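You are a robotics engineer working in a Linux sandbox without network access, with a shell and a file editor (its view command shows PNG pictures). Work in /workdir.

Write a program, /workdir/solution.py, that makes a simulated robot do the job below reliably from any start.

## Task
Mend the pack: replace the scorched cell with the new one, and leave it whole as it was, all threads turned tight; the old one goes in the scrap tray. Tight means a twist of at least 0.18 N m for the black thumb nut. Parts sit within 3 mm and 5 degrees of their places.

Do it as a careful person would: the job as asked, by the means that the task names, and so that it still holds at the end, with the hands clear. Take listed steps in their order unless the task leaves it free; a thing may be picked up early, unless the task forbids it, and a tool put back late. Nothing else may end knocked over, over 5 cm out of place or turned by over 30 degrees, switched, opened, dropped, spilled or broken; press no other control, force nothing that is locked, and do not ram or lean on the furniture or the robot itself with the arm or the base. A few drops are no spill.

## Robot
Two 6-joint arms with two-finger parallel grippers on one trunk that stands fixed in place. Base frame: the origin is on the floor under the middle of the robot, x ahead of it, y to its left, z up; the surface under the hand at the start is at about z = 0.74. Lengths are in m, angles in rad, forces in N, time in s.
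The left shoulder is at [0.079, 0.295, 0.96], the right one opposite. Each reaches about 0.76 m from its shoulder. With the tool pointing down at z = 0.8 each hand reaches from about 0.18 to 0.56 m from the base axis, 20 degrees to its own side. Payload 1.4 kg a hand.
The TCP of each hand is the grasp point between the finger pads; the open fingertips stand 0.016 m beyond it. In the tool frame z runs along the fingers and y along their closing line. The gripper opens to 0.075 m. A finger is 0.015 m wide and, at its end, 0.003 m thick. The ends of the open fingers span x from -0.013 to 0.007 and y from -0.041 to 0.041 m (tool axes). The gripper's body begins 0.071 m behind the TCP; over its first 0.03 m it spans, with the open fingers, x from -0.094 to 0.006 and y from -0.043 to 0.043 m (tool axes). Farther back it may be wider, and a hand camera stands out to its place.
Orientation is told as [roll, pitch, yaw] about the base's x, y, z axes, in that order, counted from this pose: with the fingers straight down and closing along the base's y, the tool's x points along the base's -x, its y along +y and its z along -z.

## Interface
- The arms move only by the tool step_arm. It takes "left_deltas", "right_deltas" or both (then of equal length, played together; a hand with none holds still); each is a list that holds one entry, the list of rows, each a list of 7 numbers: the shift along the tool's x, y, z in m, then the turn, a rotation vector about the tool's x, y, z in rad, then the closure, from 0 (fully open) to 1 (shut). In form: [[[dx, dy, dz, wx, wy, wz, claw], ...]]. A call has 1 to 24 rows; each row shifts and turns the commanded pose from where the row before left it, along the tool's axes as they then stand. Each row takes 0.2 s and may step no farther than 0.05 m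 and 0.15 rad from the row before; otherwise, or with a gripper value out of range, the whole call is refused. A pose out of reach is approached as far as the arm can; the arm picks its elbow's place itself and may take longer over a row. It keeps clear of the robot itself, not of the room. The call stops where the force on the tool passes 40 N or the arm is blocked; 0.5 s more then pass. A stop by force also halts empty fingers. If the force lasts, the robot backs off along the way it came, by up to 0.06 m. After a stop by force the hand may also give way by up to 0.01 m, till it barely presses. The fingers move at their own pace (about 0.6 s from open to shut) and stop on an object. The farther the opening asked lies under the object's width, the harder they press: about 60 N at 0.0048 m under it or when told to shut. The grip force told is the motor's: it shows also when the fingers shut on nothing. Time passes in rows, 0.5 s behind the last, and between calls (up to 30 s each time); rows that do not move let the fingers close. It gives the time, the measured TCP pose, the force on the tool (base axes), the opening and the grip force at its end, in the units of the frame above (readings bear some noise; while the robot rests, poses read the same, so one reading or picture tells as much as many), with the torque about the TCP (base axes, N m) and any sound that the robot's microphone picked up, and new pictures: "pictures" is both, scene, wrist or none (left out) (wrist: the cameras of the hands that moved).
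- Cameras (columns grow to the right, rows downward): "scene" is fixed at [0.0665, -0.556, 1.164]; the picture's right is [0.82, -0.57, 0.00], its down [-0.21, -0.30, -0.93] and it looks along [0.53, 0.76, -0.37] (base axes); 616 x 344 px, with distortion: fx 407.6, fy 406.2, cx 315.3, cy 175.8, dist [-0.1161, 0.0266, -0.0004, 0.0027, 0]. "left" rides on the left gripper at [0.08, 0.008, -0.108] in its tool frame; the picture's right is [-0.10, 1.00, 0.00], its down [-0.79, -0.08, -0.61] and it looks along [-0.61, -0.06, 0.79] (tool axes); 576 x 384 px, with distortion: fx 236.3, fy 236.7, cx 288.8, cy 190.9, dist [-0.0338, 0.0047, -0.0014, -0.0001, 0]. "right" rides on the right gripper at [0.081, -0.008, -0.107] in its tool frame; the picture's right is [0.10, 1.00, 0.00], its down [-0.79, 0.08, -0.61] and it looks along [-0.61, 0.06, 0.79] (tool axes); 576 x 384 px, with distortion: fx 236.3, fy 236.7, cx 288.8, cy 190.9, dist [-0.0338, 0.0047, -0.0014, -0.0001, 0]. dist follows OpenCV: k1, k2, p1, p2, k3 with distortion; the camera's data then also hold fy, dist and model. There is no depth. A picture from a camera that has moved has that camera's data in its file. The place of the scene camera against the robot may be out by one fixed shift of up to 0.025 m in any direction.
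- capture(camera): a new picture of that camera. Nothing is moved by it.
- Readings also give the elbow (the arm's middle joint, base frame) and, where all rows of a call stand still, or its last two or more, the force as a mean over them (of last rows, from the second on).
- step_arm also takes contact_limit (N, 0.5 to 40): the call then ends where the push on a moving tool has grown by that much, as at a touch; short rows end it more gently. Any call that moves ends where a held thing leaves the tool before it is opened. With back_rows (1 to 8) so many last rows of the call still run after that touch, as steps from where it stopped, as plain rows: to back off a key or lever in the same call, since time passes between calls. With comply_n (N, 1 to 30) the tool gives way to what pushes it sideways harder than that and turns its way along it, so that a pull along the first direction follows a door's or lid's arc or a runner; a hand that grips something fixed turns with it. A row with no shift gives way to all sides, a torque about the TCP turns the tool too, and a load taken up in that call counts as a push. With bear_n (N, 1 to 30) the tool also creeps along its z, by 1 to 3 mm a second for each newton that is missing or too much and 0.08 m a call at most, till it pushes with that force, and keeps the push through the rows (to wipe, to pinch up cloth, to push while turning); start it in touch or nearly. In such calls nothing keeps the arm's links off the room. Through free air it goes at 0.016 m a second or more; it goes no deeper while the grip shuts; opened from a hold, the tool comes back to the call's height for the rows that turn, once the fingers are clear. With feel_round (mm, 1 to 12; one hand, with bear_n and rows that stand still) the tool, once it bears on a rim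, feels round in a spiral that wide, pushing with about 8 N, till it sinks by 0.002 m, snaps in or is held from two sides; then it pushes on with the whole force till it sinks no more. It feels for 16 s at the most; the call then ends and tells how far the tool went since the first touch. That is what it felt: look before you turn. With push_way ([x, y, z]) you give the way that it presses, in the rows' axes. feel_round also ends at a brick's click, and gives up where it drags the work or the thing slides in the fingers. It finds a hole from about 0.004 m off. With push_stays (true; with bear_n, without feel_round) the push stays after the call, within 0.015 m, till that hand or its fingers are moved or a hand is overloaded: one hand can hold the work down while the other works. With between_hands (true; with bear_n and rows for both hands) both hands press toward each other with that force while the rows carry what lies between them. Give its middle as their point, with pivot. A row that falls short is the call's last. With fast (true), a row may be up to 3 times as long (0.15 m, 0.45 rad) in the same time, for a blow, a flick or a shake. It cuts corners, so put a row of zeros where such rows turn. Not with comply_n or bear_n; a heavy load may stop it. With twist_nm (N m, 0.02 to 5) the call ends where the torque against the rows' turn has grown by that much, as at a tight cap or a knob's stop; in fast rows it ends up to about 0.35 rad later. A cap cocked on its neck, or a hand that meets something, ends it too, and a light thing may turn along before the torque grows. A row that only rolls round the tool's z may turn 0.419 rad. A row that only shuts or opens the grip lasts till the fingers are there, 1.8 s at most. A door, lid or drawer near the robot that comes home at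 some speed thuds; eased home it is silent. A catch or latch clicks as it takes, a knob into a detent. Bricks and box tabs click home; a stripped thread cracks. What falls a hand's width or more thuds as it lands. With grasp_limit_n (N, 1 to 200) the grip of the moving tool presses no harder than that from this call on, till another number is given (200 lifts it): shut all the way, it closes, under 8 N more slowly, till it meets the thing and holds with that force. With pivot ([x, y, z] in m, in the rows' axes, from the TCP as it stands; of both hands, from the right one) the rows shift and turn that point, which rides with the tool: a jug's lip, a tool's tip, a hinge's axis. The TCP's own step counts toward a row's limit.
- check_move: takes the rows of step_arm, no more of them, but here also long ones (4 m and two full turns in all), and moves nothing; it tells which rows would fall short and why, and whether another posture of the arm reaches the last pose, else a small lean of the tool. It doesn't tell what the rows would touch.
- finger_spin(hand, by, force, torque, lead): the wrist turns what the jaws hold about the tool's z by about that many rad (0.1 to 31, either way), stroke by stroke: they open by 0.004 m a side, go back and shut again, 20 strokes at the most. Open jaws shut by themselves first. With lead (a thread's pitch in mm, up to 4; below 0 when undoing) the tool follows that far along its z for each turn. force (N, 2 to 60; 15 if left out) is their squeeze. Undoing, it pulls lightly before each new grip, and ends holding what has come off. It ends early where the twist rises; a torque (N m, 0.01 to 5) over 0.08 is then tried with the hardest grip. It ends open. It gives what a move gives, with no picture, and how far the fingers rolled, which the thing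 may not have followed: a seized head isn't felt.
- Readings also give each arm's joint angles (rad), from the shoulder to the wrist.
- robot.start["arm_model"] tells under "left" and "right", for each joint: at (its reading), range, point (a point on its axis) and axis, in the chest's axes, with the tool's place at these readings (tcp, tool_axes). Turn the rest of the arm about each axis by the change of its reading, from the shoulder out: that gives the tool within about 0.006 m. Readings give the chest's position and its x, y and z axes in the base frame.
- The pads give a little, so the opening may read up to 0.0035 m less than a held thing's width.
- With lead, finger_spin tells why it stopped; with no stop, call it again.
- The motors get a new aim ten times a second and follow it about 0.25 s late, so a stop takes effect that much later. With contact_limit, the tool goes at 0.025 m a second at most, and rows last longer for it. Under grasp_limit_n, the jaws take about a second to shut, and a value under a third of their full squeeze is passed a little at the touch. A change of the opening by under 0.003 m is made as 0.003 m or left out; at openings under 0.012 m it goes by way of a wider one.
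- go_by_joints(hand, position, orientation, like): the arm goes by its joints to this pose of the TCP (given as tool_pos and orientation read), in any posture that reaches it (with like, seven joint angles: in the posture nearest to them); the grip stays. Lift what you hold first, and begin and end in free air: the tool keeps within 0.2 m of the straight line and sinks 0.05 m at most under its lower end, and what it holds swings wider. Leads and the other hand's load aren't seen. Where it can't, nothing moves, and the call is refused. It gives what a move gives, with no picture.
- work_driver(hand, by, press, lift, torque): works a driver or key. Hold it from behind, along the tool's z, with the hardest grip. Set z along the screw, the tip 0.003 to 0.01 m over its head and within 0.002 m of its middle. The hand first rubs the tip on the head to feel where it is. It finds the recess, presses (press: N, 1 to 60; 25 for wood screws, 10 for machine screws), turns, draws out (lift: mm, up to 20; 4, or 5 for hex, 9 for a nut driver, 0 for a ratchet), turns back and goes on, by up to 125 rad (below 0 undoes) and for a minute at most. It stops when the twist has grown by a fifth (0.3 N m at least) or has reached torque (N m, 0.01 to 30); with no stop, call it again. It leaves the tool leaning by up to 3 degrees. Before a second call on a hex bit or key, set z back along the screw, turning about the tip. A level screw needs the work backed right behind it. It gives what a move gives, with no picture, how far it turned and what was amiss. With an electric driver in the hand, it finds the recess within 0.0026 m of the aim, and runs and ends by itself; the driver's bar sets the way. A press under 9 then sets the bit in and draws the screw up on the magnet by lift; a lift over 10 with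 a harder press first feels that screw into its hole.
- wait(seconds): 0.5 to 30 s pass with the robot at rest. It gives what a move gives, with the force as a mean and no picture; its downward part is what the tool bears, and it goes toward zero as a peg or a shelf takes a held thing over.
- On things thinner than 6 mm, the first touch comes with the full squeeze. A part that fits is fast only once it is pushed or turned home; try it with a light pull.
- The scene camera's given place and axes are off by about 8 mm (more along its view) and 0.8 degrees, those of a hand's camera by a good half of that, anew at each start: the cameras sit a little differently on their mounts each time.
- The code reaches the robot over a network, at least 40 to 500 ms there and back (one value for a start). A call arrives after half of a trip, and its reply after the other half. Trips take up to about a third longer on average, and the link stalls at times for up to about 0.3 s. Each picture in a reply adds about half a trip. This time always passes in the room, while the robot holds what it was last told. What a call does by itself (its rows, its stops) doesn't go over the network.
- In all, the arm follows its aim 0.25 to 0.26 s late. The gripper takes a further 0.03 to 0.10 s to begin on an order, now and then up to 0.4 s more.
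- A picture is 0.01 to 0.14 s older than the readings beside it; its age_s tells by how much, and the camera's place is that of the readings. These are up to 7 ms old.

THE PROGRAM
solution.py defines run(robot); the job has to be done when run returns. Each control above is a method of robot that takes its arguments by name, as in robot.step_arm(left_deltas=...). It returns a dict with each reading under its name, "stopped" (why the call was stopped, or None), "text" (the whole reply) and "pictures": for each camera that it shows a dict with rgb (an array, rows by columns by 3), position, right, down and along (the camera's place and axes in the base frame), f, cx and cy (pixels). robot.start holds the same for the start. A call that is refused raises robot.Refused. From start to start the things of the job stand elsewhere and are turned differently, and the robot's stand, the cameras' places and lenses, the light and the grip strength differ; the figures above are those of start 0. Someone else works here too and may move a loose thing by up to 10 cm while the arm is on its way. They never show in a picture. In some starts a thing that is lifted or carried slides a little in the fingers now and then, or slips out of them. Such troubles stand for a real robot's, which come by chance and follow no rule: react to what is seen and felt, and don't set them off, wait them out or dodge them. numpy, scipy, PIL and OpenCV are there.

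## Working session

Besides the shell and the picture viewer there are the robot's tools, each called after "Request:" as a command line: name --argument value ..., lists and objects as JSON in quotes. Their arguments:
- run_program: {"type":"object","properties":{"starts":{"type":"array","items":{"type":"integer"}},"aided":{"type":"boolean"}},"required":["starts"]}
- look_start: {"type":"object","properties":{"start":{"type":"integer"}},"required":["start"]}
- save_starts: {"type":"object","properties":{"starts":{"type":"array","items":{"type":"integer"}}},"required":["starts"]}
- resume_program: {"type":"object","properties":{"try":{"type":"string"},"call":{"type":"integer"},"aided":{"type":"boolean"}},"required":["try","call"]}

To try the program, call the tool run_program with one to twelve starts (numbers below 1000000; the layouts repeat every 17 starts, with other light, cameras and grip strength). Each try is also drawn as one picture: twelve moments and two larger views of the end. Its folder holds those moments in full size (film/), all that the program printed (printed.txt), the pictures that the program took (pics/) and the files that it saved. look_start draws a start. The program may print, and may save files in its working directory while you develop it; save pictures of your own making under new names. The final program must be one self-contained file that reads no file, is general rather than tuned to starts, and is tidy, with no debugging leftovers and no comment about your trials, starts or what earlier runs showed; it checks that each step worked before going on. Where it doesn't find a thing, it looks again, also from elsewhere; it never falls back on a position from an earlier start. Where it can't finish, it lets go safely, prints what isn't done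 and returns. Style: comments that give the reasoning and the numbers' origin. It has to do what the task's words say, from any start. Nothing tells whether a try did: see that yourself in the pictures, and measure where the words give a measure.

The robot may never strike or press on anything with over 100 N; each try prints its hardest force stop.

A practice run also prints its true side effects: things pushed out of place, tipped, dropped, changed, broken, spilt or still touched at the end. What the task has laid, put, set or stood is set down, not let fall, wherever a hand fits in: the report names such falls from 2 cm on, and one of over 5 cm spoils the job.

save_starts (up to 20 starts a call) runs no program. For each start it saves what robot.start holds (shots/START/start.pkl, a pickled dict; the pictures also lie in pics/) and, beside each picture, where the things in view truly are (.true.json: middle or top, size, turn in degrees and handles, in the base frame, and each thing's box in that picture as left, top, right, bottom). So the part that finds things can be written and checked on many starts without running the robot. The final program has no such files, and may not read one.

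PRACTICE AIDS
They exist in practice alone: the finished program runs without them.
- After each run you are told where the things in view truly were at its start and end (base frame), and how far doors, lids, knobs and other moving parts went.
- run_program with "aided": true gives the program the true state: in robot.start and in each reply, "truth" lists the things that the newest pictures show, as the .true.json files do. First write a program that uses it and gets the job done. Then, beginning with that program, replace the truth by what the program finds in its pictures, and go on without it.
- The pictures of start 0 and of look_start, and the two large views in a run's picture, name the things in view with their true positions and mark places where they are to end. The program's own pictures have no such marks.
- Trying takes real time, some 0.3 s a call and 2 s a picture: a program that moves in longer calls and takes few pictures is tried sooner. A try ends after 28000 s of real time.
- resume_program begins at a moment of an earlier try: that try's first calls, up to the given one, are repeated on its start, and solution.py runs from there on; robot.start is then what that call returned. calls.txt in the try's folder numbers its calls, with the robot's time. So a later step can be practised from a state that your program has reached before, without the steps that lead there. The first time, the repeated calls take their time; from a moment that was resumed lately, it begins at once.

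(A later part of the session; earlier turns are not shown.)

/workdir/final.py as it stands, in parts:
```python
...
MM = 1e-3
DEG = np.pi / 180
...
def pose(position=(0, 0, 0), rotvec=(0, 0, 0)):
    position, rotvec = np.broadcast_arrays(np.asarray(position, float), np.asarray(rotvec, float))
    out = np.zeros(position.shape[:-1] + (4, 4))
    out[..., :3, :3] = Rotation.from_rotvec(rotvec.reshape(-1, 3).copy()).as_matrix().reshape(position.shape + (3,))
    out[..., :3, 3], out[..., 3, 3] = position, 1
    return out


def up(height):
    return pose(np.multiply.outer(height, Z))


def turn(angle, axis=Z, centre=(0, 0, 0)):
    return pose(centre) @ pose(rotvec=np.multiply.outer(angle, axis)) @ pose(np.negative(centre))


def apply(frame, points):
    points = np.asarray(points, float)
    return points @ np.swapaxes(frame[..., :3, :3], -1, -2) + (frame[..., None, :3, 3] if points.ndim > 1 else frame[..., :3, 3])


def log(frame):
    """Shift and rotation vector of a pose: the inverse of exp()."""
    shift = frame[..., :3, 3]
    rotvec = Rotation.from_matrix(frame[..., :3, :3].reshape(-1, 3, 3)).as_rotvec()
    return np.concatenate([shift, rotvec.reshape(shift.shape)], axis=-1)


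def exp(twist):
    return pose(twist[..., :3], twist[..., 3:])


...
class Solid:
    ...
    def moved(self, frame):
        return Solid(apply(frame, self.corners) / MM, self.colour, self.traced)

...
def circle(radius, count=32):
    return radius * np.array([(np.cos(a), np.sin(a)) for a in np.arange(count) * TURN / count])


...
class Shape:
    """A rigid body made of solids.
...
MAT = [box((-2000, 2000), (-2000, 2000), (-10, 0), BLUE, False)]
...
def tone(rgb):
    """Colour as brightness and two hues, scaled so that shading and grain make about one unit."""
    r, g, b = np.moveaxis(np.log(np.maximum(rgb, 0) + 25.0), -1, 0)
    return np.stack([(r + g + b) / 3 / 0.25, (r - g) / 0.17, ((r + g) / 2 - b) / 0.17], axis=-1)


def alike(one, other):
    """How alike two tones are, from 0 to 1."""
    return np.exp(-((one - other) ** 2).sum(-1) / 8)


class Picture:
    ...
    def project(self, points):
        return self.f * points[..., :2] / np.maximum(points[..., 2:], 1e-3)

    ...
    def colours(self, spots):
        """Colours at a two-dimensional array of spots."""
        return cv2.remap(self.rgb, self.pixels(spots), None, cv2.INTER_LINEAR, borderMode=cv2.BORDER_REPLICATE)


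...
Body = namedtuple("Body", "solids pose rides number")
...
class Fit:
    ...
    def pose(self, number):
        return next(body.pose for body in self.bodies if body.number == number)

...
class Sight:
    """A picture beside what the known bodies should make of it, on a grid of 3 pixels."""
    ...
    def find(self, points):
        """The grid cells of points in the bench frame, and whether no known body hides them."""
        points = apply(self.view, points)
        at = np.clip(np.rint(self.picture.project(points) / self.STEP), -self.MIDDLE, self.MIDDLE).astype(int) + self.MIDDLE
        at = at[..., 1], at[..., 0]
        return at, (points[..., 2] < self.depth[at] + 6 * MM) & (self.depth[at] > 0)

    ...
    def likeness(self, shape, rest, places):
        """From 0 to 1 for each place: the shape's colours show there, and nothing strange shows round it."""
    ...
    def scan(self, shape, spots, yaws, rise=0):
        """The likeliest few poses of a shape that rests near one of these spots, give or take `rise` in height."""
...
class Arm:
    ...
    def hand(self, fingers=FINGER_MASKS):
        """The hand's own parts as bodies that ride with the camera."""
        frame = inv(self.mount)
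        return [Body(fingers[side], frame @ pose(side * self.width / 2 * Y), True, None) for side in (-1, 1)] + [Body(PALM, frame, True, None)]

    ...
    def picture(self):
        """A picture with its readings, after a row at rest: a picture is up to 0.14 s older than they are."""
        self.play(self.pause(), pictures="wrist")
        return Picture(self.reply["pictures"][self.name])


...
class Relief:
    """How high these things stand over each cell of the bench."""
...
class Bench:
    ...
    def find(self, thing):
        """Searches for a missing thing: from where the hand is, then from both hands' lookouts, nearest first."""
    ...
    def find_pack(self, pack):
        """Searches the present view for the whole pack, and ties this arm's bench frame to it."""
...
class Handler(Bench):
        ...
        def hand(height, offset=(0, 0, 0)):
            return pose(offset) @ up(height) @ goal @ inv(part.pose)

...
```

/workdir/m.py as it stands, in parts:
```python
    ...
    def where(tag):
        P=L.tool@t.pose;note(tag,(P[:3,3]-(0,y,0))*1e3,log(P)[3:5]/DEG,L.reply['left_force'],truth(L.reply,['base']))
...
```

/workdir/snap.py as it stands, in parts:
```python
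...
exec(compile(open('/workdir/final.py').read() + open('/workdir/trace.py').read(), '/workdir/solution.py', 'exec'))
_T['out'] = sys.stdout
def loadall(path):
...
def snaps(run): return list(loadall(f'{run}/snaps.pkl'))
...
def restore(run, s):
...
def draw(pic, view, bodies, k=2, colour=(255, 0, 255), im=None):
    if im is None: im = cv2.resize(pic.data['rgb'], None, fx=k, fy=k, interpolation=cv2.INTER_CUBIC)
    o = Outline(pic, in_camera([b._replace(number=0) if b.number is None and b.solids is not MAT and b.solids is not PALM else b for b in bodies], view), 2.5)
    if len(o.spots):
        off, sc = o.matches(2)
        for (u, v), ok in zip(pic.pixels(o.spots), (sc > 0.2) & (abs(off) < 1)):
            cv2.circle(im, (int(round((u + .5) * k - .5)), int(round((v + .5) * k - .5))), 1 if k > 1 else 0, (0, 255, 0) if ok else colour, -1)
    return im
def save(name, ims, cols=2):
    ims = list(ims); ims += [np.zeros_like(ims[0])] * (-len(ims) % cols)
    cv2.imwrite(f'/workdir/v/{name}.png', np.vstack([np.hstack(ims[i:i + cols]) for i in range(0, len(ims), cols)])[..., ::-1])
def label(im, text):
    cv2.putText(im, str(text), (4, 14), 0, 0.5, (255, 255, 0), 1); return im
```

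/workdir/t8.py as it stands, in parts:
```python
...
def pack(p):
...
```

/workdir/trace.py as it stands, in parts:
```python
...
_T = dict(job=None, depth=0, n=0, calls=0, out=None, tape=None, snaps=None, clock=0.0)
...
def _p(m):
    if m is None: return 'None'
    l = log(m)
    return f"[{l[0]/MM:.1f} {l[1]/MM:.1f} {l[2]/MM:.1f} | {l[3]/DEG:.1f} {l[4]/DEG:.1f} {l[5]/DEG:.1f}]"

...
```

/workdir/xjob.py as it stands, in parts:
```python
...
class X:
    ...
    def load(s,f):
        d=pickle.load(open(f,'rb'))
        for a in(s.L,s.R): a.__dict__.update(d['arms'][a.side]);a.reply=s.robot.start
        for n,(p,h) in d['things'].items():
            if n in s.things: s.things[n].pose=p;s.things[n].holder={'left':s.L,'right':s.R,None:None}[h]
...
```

```bash
cd /workdir && grep -B1 "\-> False" runs/019_start*/note.txt | cut -c1-160; cat > t14.py <<'E'
from snap import *
from snap import _hand,_p,_T
_T['quiet']=True
data=pickle.load(open('packs.pkl','rb')); cache={}
res=[]; bad=[]
for run,n,place,found,due in data:
    if run not in cache: cache={run:snaps(run)}
    job,pic=restore(run,cache[run][n-1]); arm=job.arm
    if not res: pack=Shape([solid.moved(t.pose) for t in job.things if t.seated for solid in t.shape.solids])
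    view=arm.view()[0]; t=time.time()
    ok=job.find_pack(pack)
    d=log(inv(view@place)@arm.view()[0])
    good=norm(d[:3])<.01 and norm(d[3:])<.05
    res.append((run[9:],n,ok,good))
    if not(ok and good): print(run[9:],n,ok,good,found,due); bad.append(label(draw(pic,view@place,[Body(pack.solids,pose(),False,0)]+arm.hand()+[Body(MAT,pose(),False,None)],1),f'{run[9:]} {n}'))
print(len(res),np.mean([r[2] and r[3] for r in res]),time.time()-t)
if bad: save('a',bad[::max(1,len(bad)//9)][:9],3)
E
python3 t14.py | tr '\n' ';'
```

```text
runs/019_start24/note.txt-  59.6 c38      fit 85/209 view [ 0.9 -0.9 -0.8] [0. 0. 0.]
runs/019_start24/note.txt:  59.6 c38   -> False
--
runs/019_start24/note.txt-  62.0 c40      fit 101/210 view [ 0.8 -0.7 -0.9] [ 0.1  0.  -0.1]
runs/019_start24/note.txt:  62.0 c40   -> False
   0.0 c0    find_pack(<snap.Shape object at 0x7f0648031910>);   0.0 c0    -> False;start116 3 False False 241.0 340;   0.0 c0    find_pack(<snap.Shape object at 0x7f0648031910>);   0.0 c0    -> True;   0.0 c0    find_pack(<snap.Shape object at 0x7f0648031910>);   0.0 c0    -> True;   0.0 c0    find_pack(<snap.Shape object at 0x7f0648031910>);   0.0 c0    -> True;   0.0 c0    find_pack(<snap.Shape object at 0x7f0648031910>);   0.0 c0    -> True;   0.0 c0    find_pack(<snap.Shape object at 0x7f0648031910>);   0.0 c0    -> True;   0.0 c0    find_pack(<snap.Shape object at 0x7f0648031910>);   0.0 c0    -> True;   0.0 c0    find_pack(<snap.Shape object at 0x7f0648031910>);   0.0 c0    -> True;start116 20 True False 234.0 272;   0.0 c0    find_pack(<snap.Shape object at 0x7f0648031910>);   0.0 c0    -> False;start116 21 False False 85.0 107;   0.0 c0    find_pack(<snap.Shape object at 0x7f0648031910>);   0.0 c0    -> True  cpu 2.2;   0.0 c0    find_pack(<snap.Shape object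 at 0x7f0648031910>);   0.0 c0    -> True;   0.0 c0    find_pack(<snap.Shape object at 0x7f0648031910>);   0.0 c0    -> True;   0.0 c0    find_pack(<snap.Shape object at 0x7f0648031910>);   0.0 c0    -> False;start17 3 False False 214.0 305;   0.0 c0    find_pack(<snap.Shape object at 0x7f0648031910>);   0.0 c0    -> False;start17 4 False False 258.0 371;   0.0 c0    find_pack(<snap.Shape object at 0x7f0648031910>);   0.0 c0    -> False;start17 5 False False 209.0 278;   0.0 c0    find_pack(<snap.Shape object at 0x7f0648031910>);   0.0 c0    -> True;   0.0 c0    find_pack(<snap.Shape object at 0x7f0648031910>);   0.0 c0    -> True;   0.0 c0    find_pack(<snap.Shape object at 0x7f0648031910>);   0.0 c0    -> False;start17 8 False False 169.0 258;   0.0 c0    find_pack(<snap.Shape object at 0x7f0648031910>);   0.0 c0    -> False;start17 19 False False 216.0 258;   0.0 c0    find_pack(<snap.Shape object at 0x7f0648031910>);   0.0 c0    -> True;   0.0 c0    find_pack(<snap.Shape object at 0x7f0648031910>);   0.0 c0    -> False;start17 21 False False 92.0 122;   0.0 c0    find_pack(<snap.Shape object at 0x7f0648031910>);   0.0 c0    -> False;start17 22 False False 323.0 464;   0.0 c0    find_pack(<snap.Shape object at 0x7f0648031910>);   0.0 c0    -> False;start17 23 False False 202.0 241;   0.0 c0    find_pack(<snap.Shape object at 0x7f0648031910>);   0.0 c0    -> True;   0.0 c0    find_pack(<snap.Shape object at 0x7f0648031910>);   0.0 c0    -> True;   0.0 c0    find_pack(<snap.Shape object at 0x7f0648031910>);   0.0 c0    -> True  cpu 2.2;   0.0 c0    find_pack(<snap.Shape object at 0x7f0648031910>);   0.0 c0    -> False;start2 5 False False 226.0 295;   0.0 c0    find_pack(<snap.Shape object at 0x7f0648031910>);   0.0 c0    -> True;   0.0 c0    find_pack(<snap.Shape object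 at 0x7f0648031910>);   0.0 c0    -> True;   0.0 c0    find_pack(<snap.Shape object at 0x7f0648031910>);   0.0 c0    -> False;start2 8 False False 179.0 264;   0.0 c0    find_pack(<snap.Shape object at 0x7f0648031910>);   0.0 c0    -> True;   0.0 c0    find_pack(<snap.Shape object at 0x7f0648031910>);   0.0 c0    -> True;   0.0 c0    find_pack(<snap.Shape object at 0x7f0648031910>);   0.0 c0    -> False;start2 21 False False 84.0 106;   0.0 c0    find_pack(<snap.Shape object at 0x7f0648031910>);   0.0 c0    -> True;   0.0 c0    find_pack(<snap.Shape object at 0x7f0648031910>);   0.0 c0    -> False;start2 23 False False 187.0 222;   0.0 c0    find_pack(<snap.Shape object at 0x7f0648031910>);   0.0 c0    -> True;   0.0 c0    find_pack(<snap.Shape object at 0x7f0648031910>);   0.0 c0    -> False  cpu 2.1;start24 3 False False 231.0 311;   0.0 c0    find_pack(<snap.Shape object at 0x7f0648031910>);   0.0 c0    -> False  cpu 2.2;start24 4 False False 271.0 370;   0.0 c0    find_pack(<snap.Shape object at 0x7f0648031910>);   0.0 c0    -> False;start24 5 False False 169.0 241;   0.0 c0    find_pack(<snap.Shape object at 0x7f0648031910>);   0.0 c0    -> False;start24 6 False False 255.0 349;   0.0 c0    find_pack(<snap.Shape object at 0x7f0648031910>);   0.0 c0    -> False;start24 7 False False 224.0 313;   0.0 c0    find_pack(<snap.Shape object at 0x7f0648031910>);   0.0 c0    -> False;start24 8 False False 308.0 393;   0.0 c0    find_pack(<snap.Shape object at 0x7f0648031910>);   0.0 c0    -> False;start24 19 False False 239.0 344;   0.0 c0    find_pack(<snap.Shape object at 0x7f0648031910>);   0.0 c0    -> True;   0.0 c0    find_pack(<snap.Shape object at 0x7f0648031910>);   0.0 c0    -> False;start24 21 False False 166.0 224;   0.0 c0    find_pack(<snap.Shape object at 0x7f0648031910>);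   0.0 c0    -> True;   0.0 c0    find_pack(<snap.Shape object at 0x7f0648031910>);   0.0 c0    -> True;   0.0 c0    find_pack(<snap.Shape object at 0x7f0648031910>);   0.0 c0    -> False;start24 24 False False 333.0 399;   0.0 c0    find_pack(<snap.Shape object at 0x7f0648031910>);   0.0 c0    -> False;start33 3 False False 266.0 376;   0.0 c0    find_pack(<snap.Shape object at 0x7f0648031910>);   0.0 c0    -> True  cpu 2.2;   0.0 c0    find_pack(<snap.Shape object at 0x7f0648031910>);   0.0 c0    -> True  cpu 2.0;   0.0 c0    find_pack(<snap.Shape object at 0x7f0648031910>);   0.0 c0    -> False;start33 6 False False 236.0 326;   0.0 c0    find_pack(<snap.Shape object at 0x7f0648031910>);   0.0 c0    -> False;start33 7 False False 258.0 323;   0.0 c0    find_pack(<snap.Shape object at 0x7f0648031910>);   0.0 c0    -> False;start33 8 False False 249.0 330;   0.0 c0    find_pack(<snap.Shape object at 0x7f0648031910>);   0.0 c0    -> False  cpu 2.1;start33 19 False False 203.0 270;   0.0 c0    find_pack(<snap.Shape object at 0x7f0648031910>);   0.0 c0    -> False  cpu 2.2;start33 20 False False 144.0 181;   0.0 c0    find_pack(<snap.Shape object at 0x7f0648031910>);   0.0 c0    -> False  cpu 2.1;start33 21 False False 105.0 128;   0.0 c0    find_pack(<snap.Shape object at 0x7f0648031910>);   0.0 c0    -> False  cpu 2.3;start33 22 False False 174.0 292;   0.0 c0    find_pack(<snap.Shape object at 0x7f0648031910>);   0.0 c0    -> True;   0.0 c0    find_pack(<snap.Shape object at 0x7f0648031910>);   0.0 c0    -> True  cpu 2.0;   0.0 c0    find_pack(<snap.Shape object at 0x7f0648031910>);   0.0 c0    -> False  cpu 2.1;start38 3 False False 236.0 336;   0.0 c0    find_pack(<snap.Shape object at 0x7f0648031910>);   0.0 c0    -> False  cpu 2.4;start38 4 False False 330.0 414;   0.0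 c0    find_pack(<snap.Shape object at 0x7f0648031910>);   0.0 c0    -> False  cpu 2.1;start38 5 False False 246.0 295;   0.0 c0    find_pack(<snap.Shape object at 0x7f0648031910>);   0.0 c0    -> True;   0.0 c0    find_pack(<snap.Shape object at 0x7f0648031910>);   0.0 c0    -> True;   0.0 c0    find_pack(<snap.Shape object at 0x7f0648031910>);   0.0 c0    -> False;start38 8 False False 232.0 323;   0.0 c0    find_pack(<snap.Shape object at 0x7f0648031910>);   0.0 c0    -> True;   0.0 c0    find_pack(<snap.Shape object at 0x7f0648031910>);   0.0 c0    -> True;   0.0 c0    find_pack(<snap.Shape object at 0x7f0648031910>);   0.0 c0    -> True;start38 21 True False 106.0 144;   0.0 c0    find_pack(<snap.Shape object at 0x7f0648031910>);   0.0 c0    -> False  cpu 2.1;start38 22 False False 340.0 501;   0.0 c0    find_pack(<snap.Shape object at 0x7f0648031910>);   0.0 c0    -> False;start38 23 False False 223.0 268;   0.0 c0    find_pack(<snap.Shape object at 0x7f0648031910>);   0.0 c0    -> True;   0.0 c0    find_pack(<snap.Shape object at 0x7f0648031910>);   0.0 c0    -> True  cpu 2.1;   0.0 c0    find_pack(<snap.Shape object at 0x7f0648031910>);   0.0 c0    -> True  cpu 2.5;   0.0 c0    find_pack(<snap.Shape object at 0x7f0648031910>);   0.0 c0    -> False  cpu 2.3;start45 5 False False 270.0 329;   0.0 c0    find_pack(<snap.Shape object at 0x7f0648031910>);   0.0 c0    -> True;   0.0 c0    find_pack(<snap.Shape object at 0x7f0648031910>);   0.0 c0    -> False;start45 7 False False 222.0 277;   0.0 c0    find_pack(<snap.Shape object at 0x7f0648031910>);   0.0 c0    -> True;   0.0 c0    find_pack(<snap.Shape object at 0x7f0648031910>);   0.0 c0    -> True;   0.0 c0    find_pack(<snap.Shape object at 0x7f0648031910>);   0.0 c0    -> True;   0.0 c0    find_pack(<snap.Shape object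 at 0x7f0648031910>);   0.0 c0    -> False  cpu 2.2;start45 21 False False 124.0 153;   0.0 c0    find_pack(<snap.Shape object at 0x7f0648031910>);   0.0 c0    -> True  cpu 2.1;   0.0 c0    find_pack(<snap.Shape object at 0x7f0648031910>);   0.0 c0    -> True;   0.0 c0    find_pack(<snap.Shape object at 0x7f0648031910>);   0.0 c0    -> True;   0.0 c0    find_pack(<snap.Shape object at 0x7f0648031910>);   0.0 c0    -> True;   0.0 c0    find_pack(<snap.Shape object at 0x7f0648031910>);   0.0 c0    -> True  cpu 2.2;   0.0 c0    find_pack(<snap.Shape object at 0x7f0648031910>);   0.0 c0    -> True;   0.0 c0    find_pack(<snap.Shape object at 0x7f0648031910>);   0.0 c0    -> True;   0.0 c0    find_pack(<snap.Shape object at 0x7f0648031910>);   0.0 c0    -> False;start56 7 False False 173.0 212;   0.0 c0    find_pack(<snap.Shape object at 0x7f0648031910>);   0.0 c0    -> False;start56 8 False False 224.0 275;   0.0 c0    find_pack(<snap.Shape object at 0x7f0648031910>);   0.0 c0    -> False;start56 19 False False 202.0 255;   0.0 c0    find_pack(<snap.Shape object at 0x7f0648031910>);   0.0 c0    -> False;start56 20 False False 135.0 168;   0.0 c0    find_pack(<snap.Shape object at 0x7f0648031910>);   0.0 c0    -> False  cpu 2.0;start56 21 False False 33.0 33;   0.0 c0    find_pack(<snap.Shape object at 0x7f0648031910>);   0.0 c0    -> False;start56 22 False False 187.0 284;   0.0 c0    find_pack(<snap.Shape object at 0x7f0648031910>);   0.0 c0    -> True;   0.0 c0    find_pack(<snap.Shape object at 0x7f0648031910>);   0.0 c0    -> True;   0.0 c0    find_pack(<snap.Shape object at 0x7f0648031910>);   0.0 c0    -> False;start76 3 False False 199.0 298;   0.0 c0    find_pack(<snap.Shape object at 0x7f0648031910>);   0.0 c0    -> True;   0.0 c0    find_pack(<snap.Shape object at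 0x7f0648031910>);   0.0 c0    -> False;start76 5 False False 212.0 276;   0.0 c0    find_pack(<snap.Shape object at 0x7f0648031910>);   0.0 c0    -> False;start76 6 False False 243.0 353;   0.0 c0    find_pack(<snap.Shape object at 0x7f0648031910>);   0.0 c0    -> False;start76 7 False False 191.0 275;   0.0 c0    find_pack(<snap.Shape object at 0x7f0648031910>);   0.0 c0    -> False;start76 8 False False 196.0 290;   0.0 c0    find_pack(<snap.Shape object at 0x7f0648031910>);   0.0 c0    -> True;   0.0 c0    find_pack(<snap.Shape object at 0x7f0648031910>);   0.0 c0    -> True;   0.0 c0    find_pack(<snap.Shape object at 0x7f0648031910>);   0.0 c0    -> False;start76 21 False False 81.0 96;   0.0 c0    find_pack(<snap.Shape object at 0x7f0648031910>);   0.0 c0    -> False;start76 22 False False 391.0 513;   0.0 c0    find_pack(<snap.Shape object at 0x7f0648031910>);   0.0 c0    -> True;   0.0 c0    find_pack(<snap.Shape object at 0x7f0648031910>);   0.0 c0    -> True;   0.0 c0    find_pack(<snap.Shape object at 0x7f0648031910>);   0.0 c0    -> True;   0.0 c0    find_pack(<snap.Shape object at 0x7f0648031910>);   0.0 c0    -> True  cpu 2.1;   0.0 c0    find_pack(<snap.Shape object at 0x7f0648031910>);   0.0 c0    -> True  cpu 2.0;   0.0 c0    find_pack(<snap.Shape object at 0x7f0648031910>);   0.0 c0    -> True;   0.0 c0    find_pack(<snap.Shape object at 0x7f0648031910>);   0.0 c0    -> True;start95 7 True False 217.0 275;   0.0 c0    find_pack(<snap.Shape object at 0x7f0648031910>);   0.0 c0    -> False;start95 8 False False 192.0 260;   0.0 c0    find_pack(<snap.Shape object at 0x7f0648031910>);   0.0 c0    -> True;   0.0 c0    find_pack(<snap.Shape object at 0x7f0648031910>);   0.0 c0    -> True  cpu 2.0;   0.0 c0    find_pack(<snap.Shape object at 0x7f0648031910>);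   0.0 c0    -> False  cpu 2.1;start95 21 False False 109.0 131;   0.0 c0    find_pack(<snap.Shape object at 0x7f0648031910>);   0.0 c0    -> True  cpu 2.1;   0.0 c0    find_pack(<snap.Shape object at 0x7f0648031910>);   0.0 c0    -> False;start95 23 False False 199.0 241;   0.0 c0    find_pack(<snap.Shape object at 0x7f0648031910>);   0.0 c0    -> True;120 0.5083333333333333 0.8542768955230713;
```

```bash
cd /workdir && sed -i "s/^_T\['out'\] = sys.stdout/_T['out'] = open(os.devnull, 'w')/" snap.py && cat > t15.py <<'E'
from snap import *
from snap import _hand,_p,_T
data=pickle.load(open('packs.pkl','rb')); cache={}
pack=None; ims=[]; cols={}
for run,n,place,found,due in data[::4]:
    if run not in cache: cache={run:snaps(run)}
    job,pic=restore(run,cache[run][n-1]); arm=job.arm
    if not pack: pack=Shape([solid.moved(t.pose) for t in job.things if t.seated for solid in t.shape.solids])
    view=arm.view()[0]
    others = arm.hand() + [Body(MAT, up(-0.1), False, None)]
    sight=Sight(pic,view,others)
    g=sight.scan(pack, Relief.FLOOR[::5, ::5].reshape(-1, 3), np.arange(-80, 81, 10) * DEG, rise=20 * MM)
    r=pack.rests[0]
    print(run[9:],n,'true %.2f'%sight.likeness(pack,r,(place@inv(r))[None])[0],[('%.2f'%sight.likeness(pack,r,(x@inv(r))[None])[0],_p(inv(place)@x)) for x in g[:1]])
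    s2=Sight(pic,view@place,arm.hand()+[Body(pack.solids,pose(),False,None),Body(MAT,pose(),False,None)])
    pts,facing=s2.facing(pose(),pack.marks); seen=s2.find(pts)[1]&(facing>.2)
    rgb=pic.colours(pic.project(apply(s2.view,pts))[None])[0]
    for m,c in zip(pack.marks[seen],rgb[seen]): cols.setdefault((tuple(m[6:].astype(int).tolist()),int(m[5]>.5)),[]).append(c)
for k,v in sorted(cols.items()): print(k,len(v),np.percentile(v,[15,50,85],axis=0).round().astype(int).tolist())
E
python3 t15.py
```

```text
start116 3 true 0.46 [('0.52', '[41.5 4.1 -45.4 | 2.6 2.4 1.3]')]
start116 7 true 0.40 [('0.50', '[-5.3 0.7 -11.6 | 2.7 2.4 -7.0]')]
start116 21 true 0.18 [('0.52', '[205.5 -47.7 26.9 | -0.2 -1.4 -5.9]')]
start17 3 true 0.47 [('0.51', '[36.0 -8.4 -34.3 | -0.3 0.1 -4.4]')]
start17 7 true 0.41 [('0.49', '[-0.4 -0.6 12.4 | 0.3 -0.1 -19.9]')]
start17 21 true 0.28 [('0.46', '[30.8 16.0 -26.5 | -2.3 3.5 -20.1]')]
start2 3 true 0.46 [('0.49', '[19.3 3.6 -2.5 | 1.4 -0.1 -20.5]')]
start2 7 true 0.43 [('0.48', '[-10.4 5.8 6.2 | 1.5 -0.8 13.7]')]
start2 21 true 0.27 [('0.54', '[38.3 19.1 -24.6 | -1.1 2.1 -22.8]')]
start24 3 true 0.35 [('0.47', '[70.5 57.0 12.5 | 1.7 -1.7 -122.5]')]
start24 7 true 0.38 [('0.56', '[54.2 66.0 39.0 | 2.5 -2.0 -119.8]')]
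start24 21 true 0.45 [('0.51', '[85.2 -72.2 -12.8 | 1.2 3.0 -97.0]')]
start33 3 true 0.38 [('0.51', '[20.5 1.9 -4.0 | 2.6 2.6 -25.2]')]
start33 7 true 0.42 [('0.53', '[84.7 -20.0 -18.5 | 2.4 3.4 -66.6]')]
start33 21 true 0.37 [('0.48', '[226.5 -62.5 -2.1 | -1.3 -3.4 14.6]')]
start38 3 true 0.39 [('0.48', '[18.1 -586.9 51.8 | -3.6 -1.1 96.5]')]
start38 7 true 0.39 [('0.44', '[8.8 -5.7 -11.8 | -1.3 -3.1 -6.8]')]
start38 21 true 0.33 [('0.46', '[11.3 4.7 -19.3 | -1.5 2.1 -12.4]')]
start45 3 true 0.44 [('0.50', '[-6.1 -2.8 21.5 | -5.0 -4.3 -28.8]')]
start45 7 true 0.44 [('0.50', '[31.0 -9.0 -2.4 | -3.6 -4.5 -35.0]')]
start45 21 true 0.39 [('0.51', '[226.9 -200.2 30.0 | 1.0 -1.7 6.9]')]
start56 3 true 0.39 [('0.49', '[8.7 -2.4 -7.5 | -1.7 -0.7 -5.0]')]
start56 7 true 0.29 [('0.50', '[39.0 -21.0 3.4 | -1.2 -1.5 -52.4]')]
start56 21 true 0.08 [('0.48', '[245.3 -197.5 -28.3 | -4.5 2.3 -2.8]')]
start76 3 true 0.45 [('0.49', '[18.6 -1.0 -25.9 | 6.2 1.0 1.0]')]
start76 7 true 0.41 [('0.46', '[76.0 -27.0 -12.5 | 3.7 3.9 -64.8]')]
start76 21 true 0.25 [('0.50', '[203.2 -243.2 -14.2 | -3.2 -0.1 9.5]')]
start95 3 true 0.40 [('0.55', '[36.5 -6.8 -32.2 | 0.7 -0.6 0.3]')]
start95 7 true 0.37 [('0.53', '[22.8 -6.1 -23.9 | 0.2 -0.6 -1.4]')]
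start95 21 true 0.28 [('0.54', '[2.1 -20.2 17.0 | 1.2 -5.3 -22.6]')]
((35, 105, 62), 0) 1965 [[20, 26, 20], [28, 65, 42], [76, 100, 90]]
((35, 105, 62), 1) 297 [[15, 31, 22], [24, 51, 35], [31, 60, 43]]
((45, 47, 47), 0) 4589 [[29, 31, 33], [37, 39, 41], [65, 67, 69]]
((45, 47, 47), 1) 2670 [[21, 26, 25], [32, 38, 37], [54, 61, 64]]
((130, 100, 45), 0) 15 [[38, 38, 36], [52, 55, 57], [60, 61, 62]]
((150, 50, 55), 0) 220 [[118, 69, 72], [129, 79, 83], [144, 95, 99]]
((150, 50, 55), 1) 108 [[96, 56, 58], [106, 63, 66], [114, 72, 76]]
((150, 148, 146), 0) 1859 [[87, 102, 117], [121, 131, 137], [142, 151, 157]]
((150, 148, 146), 1) 4095 [[106, 111, 111], [124, 130, 133], [148, 155, 158]]
((195, 195, 192), 0) 3524 [[139, 151, 157], [158, 170, 175], [173, 185, 190]]
((195, 195, 192), 1) 4161 [[155, 168, 174], [192, 203, 205], [213, 220, 222]]
((215, 190, 30), 0) 184 [[146, 148, 95], [160, 159, 104], [172, 170, 123]]
((215, 190, 30), 1) 500 [[115, 110, 39], [143, 139, 66], [171, 169, 101]]
```

```bash
cd /workdir && cat > t15.py <<'E'
from snap import *
from snap import _hand,_p,_T
data=pickle.load(open('packs.pkl','rb')); cache={}
pack=None; D=[]
for run,n,place,found,due in data:
    if due<200: continue
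    if run not in cache: cache={run:snaps(run)}
    job,pic=restore(run,cache[run][n-1]); arm=job.arm
    if not pack: pack=Shape([solid.moved(t.pose) for t in job.things if t.seated for solid in t.shape.solids])
    D.append((run[9:],n,Sight(pic,arm.view()[0],arm.hand() + [Body(MAT, up(-0.1), False, None)]),place))
def outer(shape):
    m=shape.marks
    for solid in shape.solids:
        h=(m[:,:3]+.05*MM*m[:,3:6])@solid.planes[:,:3].T+solid.planes[:,3]; s=m[:,3:6]@solid.planes[:,:3].T
        r=-h/np.where(s==0,1e-12,s)
        enter=np.where(s<0,r,0).max(1); m=m[~(enter<np.where(s>=0,r,np.inf).min(1))]
    return m
def likeness(self,shape,rest,places,slack,P):
    marks=shape.outer[shape.outer[:,3:6]@rest[2,:3]>-.5]
    cols,grp=np.unique(marks[:,6:],axis=0,return_inverse=True)
    cnt=np.bincount(grp); rank=np.array([np.sum(grp[:i]==g) for i,g in enumerate(grp)]) if not hasattr(shape,'rank') else shape.rank
    shape.rank=rank
    keep=rank<P['n']*cnt[grp]**P['pw']/(cnt**P['pw']).sum(); marks,grp=marks[keep],grp[keep]
    key=(slack,P['st'])
    if getattr(self,'key',None)!=key:
        maps=alike(self.tones[:,:,None],tone(cols))*(P['st']+(1-P['st'])*self.strange[...,None])*~self.mat[...,None]
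        self.maps=np.dstack([cv2.dilate(maps[...,k],np.ones((slack,slack))) for k in range(len(cols))]); self.key=key
    points,facing=self.facing(places@rest,marks); at,seen=self.find(points); facing=np.maximum(facing,0)
    match=self.maps[at[0],at[1],grp]
    G=np.eye(len(cols))[grp]; w=(facing*seen)@G
    m=((match*facing*seen)@G)/np.maximum(w,1e-9)
    inside=np.exp((w*np.log(m+P['eps'])).sum(-1)/np.maximum(w.sum(-1),1e-9))*np.minimum(w.sum(-1)/(0.7*facing.sum(-1)+1e-9),1)
    outward = np.c_[circle(1, 24), np.zeros(24)]
    footprint = apply(rest, shape.points) * [1, 1, 0]
    ring = footprint[(footprint @ outward.T).argmax(0)]
    ring = (ring + np.roll(ring, 1, axis=0)) / 2 + outward * (4 * MM + shape.size / 15)
    points, facing = self.facing(places, np.c_[ring, outward])
    at, seen = self.find(points); seen &= facing > P['face']
    return inside * (1 - P['ring'] * (self.strange[at] * seen).sum(-1) / np.maximum(seen.sum(-1), 1))
def scan(self,shape,spots,yaws,rise,P):
    dice=np.random.default_rng(0); found=[]; rest=shape.rests[0]
    at, seen = self.find(spots + apply(shape.rests[0], shape.middle)); spots=spots[seen&~self.mat[at]]
    places=(pose(spots)[:,None]@turn(yaws)).reshape(-1,4,4)
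    scores=np.concatenate([likeness(self,shape,rest,some,P['slack'],P) for some in np.array_split(places,len(places)//5000+1)])
    bests=[]
    for _ in range(P['k']):
        best=places[scores.argmax()]; bests.append(best)
        scores[norm(places[:,:3,3]-best[:3,3],axis=1)<shape.size/P['sup']]=0
    for best in bests:
        for size in (1,.6,.35,.2):
            steps=size*dice.standard_normal((300,6))*[shape.size/24,shape.size/24,0,0,0,6*DEG]
            ray=best[:3,3]-inv(self.view)[:3,3]; 
            tries=pose(size*rise*np.r_[0,dice.standard_normal(300)][:,None]*ray/ray[2])@best@exp(np.vstack([np.zeros(6),steps]))
            merits=likeness(self,shape,rest,tries,1,P); best=tries[merits.argmax()]
        found.append((merits.max(),best@rest))
    return sorted(found,key=lambda p:-p[0])
pack.outer=outer(pack); print(len(pack.marks),len(pack.outer),len(D))
base=dict(n=100,pw=.5,st=1,eps=.05,face=-.3,ring=.5,slack=3,k=4,sup=6)
for ch in eval(sys.argv[1]):
    P={**base,**ch}; out=[]; t=time.time()
    for name,n,s,place in D[::2]:
        f=scan(s,pack,Relief.FLOOR[::5,::5].reshape(-1,3),np.arange(-80,81,10)*DEG,20*MM,P)
        pts=pack.points[::200]
        e=[norm(s.picture.project(apply(s.view@g,pts))-s.picture.project(apply(s.view@place,pts)),axis=1).mean() for _,g in f]
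        out.append((e[0],min(e),f[0][0]))
    out=np.array(out); print(ch,'first',(out[:,0]<10).mean().round(2),'any',(out[:,1]<10).mean().round(2),'med',np.median(out,0).round(2).tolist(),'min merit %.2f'%out[:,2].min(),'t %.1f'%((time.time()-t)/len(out)),flush=True)
E
export OMP_NUM_THREADS=1 OPENBLAS_NUM_THREADS=1; python3 t15.py "[{},dict(ring=0),dict(pw=.25)]" & python3 t15.py "[dict(slack=1),dict(slack=5),dict(eps=.2)]"; wait
```

```text
2881 2384 109
{} first 0.89 any 0.89 med [3.7, 3.7, 0.58] min merit 0.49 t 0.9
2881 2384 109
{'slack': 1} first 0.84 any 0.85 med [3.81, 3.78, 0.58] min merit 0.48 t 0.9
{'ring': 0} first 0.78 any 0.91 med [3.88, 3.57, 0.59] min merit 0.52 t 0.9
{'slack': 5} first 0.87 any 0.91 med [3.63, 3.58, 0.58] min merit 0.46 t 0.9
{'pw': 0.25} first 0.67 any 0.89 med [4.55, 3.47, 0.51] min merit 0.43 t 0.9
{'eps': 0.2} first 0.89 any 0.89 med [3.56, 3.56, 0.76] min merit 0.68 t 0.9
```

```bash
cd /workdir && cat >> t15.py <<'E'
    print('   fails',[(D[::2][i][0],D[::2][i][1]) for i in np.flatnonzero(out[:,1]>10)])
E
export OMP_NUM_THREADS=1 OPENBLAS_NUM_THREADS=1; python3 t15.py "[dict(pw=1),dict(pw=.75,ring=.8),dict(face=-1)]" & python3 t15.py "[dict(k=8),dict(k=8,n=200),dict(face=0,ring=.8)]"; wait
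```

```text
2881 2384 109
{'pw': 1} first 0.89 any 0.89 med [3.69, 3.69, 0.71] min merit 0.59 t 1.0
2881 2384 109
{'k': 8} first 0.89 any 0.93 med [3.6, 3.6, 0.58] min merit 0.49 t 1.1
   fails [('start17', 23), ('start24', 4), ('start33', 8), ('start33', 22), ('start38', 23), ('start56', 22)]
{'pw': 0.75, 'ring': 0.8} first 0.85 any 0.89 med [3.7, 3.68, 0.66] min merit 0.54 t 0.9
   fails [('start24', 22), ('start33', 22), ('start38', 23), ('start56', 22)]
{'k': 8, 'n': 200} first 0.93 any 0.96 med [3.32, 3.09, 0.59] min merit 0.45 t 1.8
   fails [('start17', 23), ('start24', 4), ('start33', 8), ('start33', 22), ('start45', 5), ('start56', 22)]
{'face': -1} first 0.91 any 0.91 med [3.43, 3.41, 0.56] min merit 0.43 t 0.9
   fails [('start24', 4), ('start33', 22), ('start38', 23), ('start45', 5), ('start56', 22)]
   fails [('start33', 22), ('start56', 22)]
{'face': 0, 'ring': 0.8} first 0.87 any 0.89 med [3.76, 3.76, 0.58] min merit 0.47 t 0.9
   fails [('start17', 23), ('start24', 4), ('start24', 22), ('start33', 22), ('start38', 23), ('start56', 22)]
```

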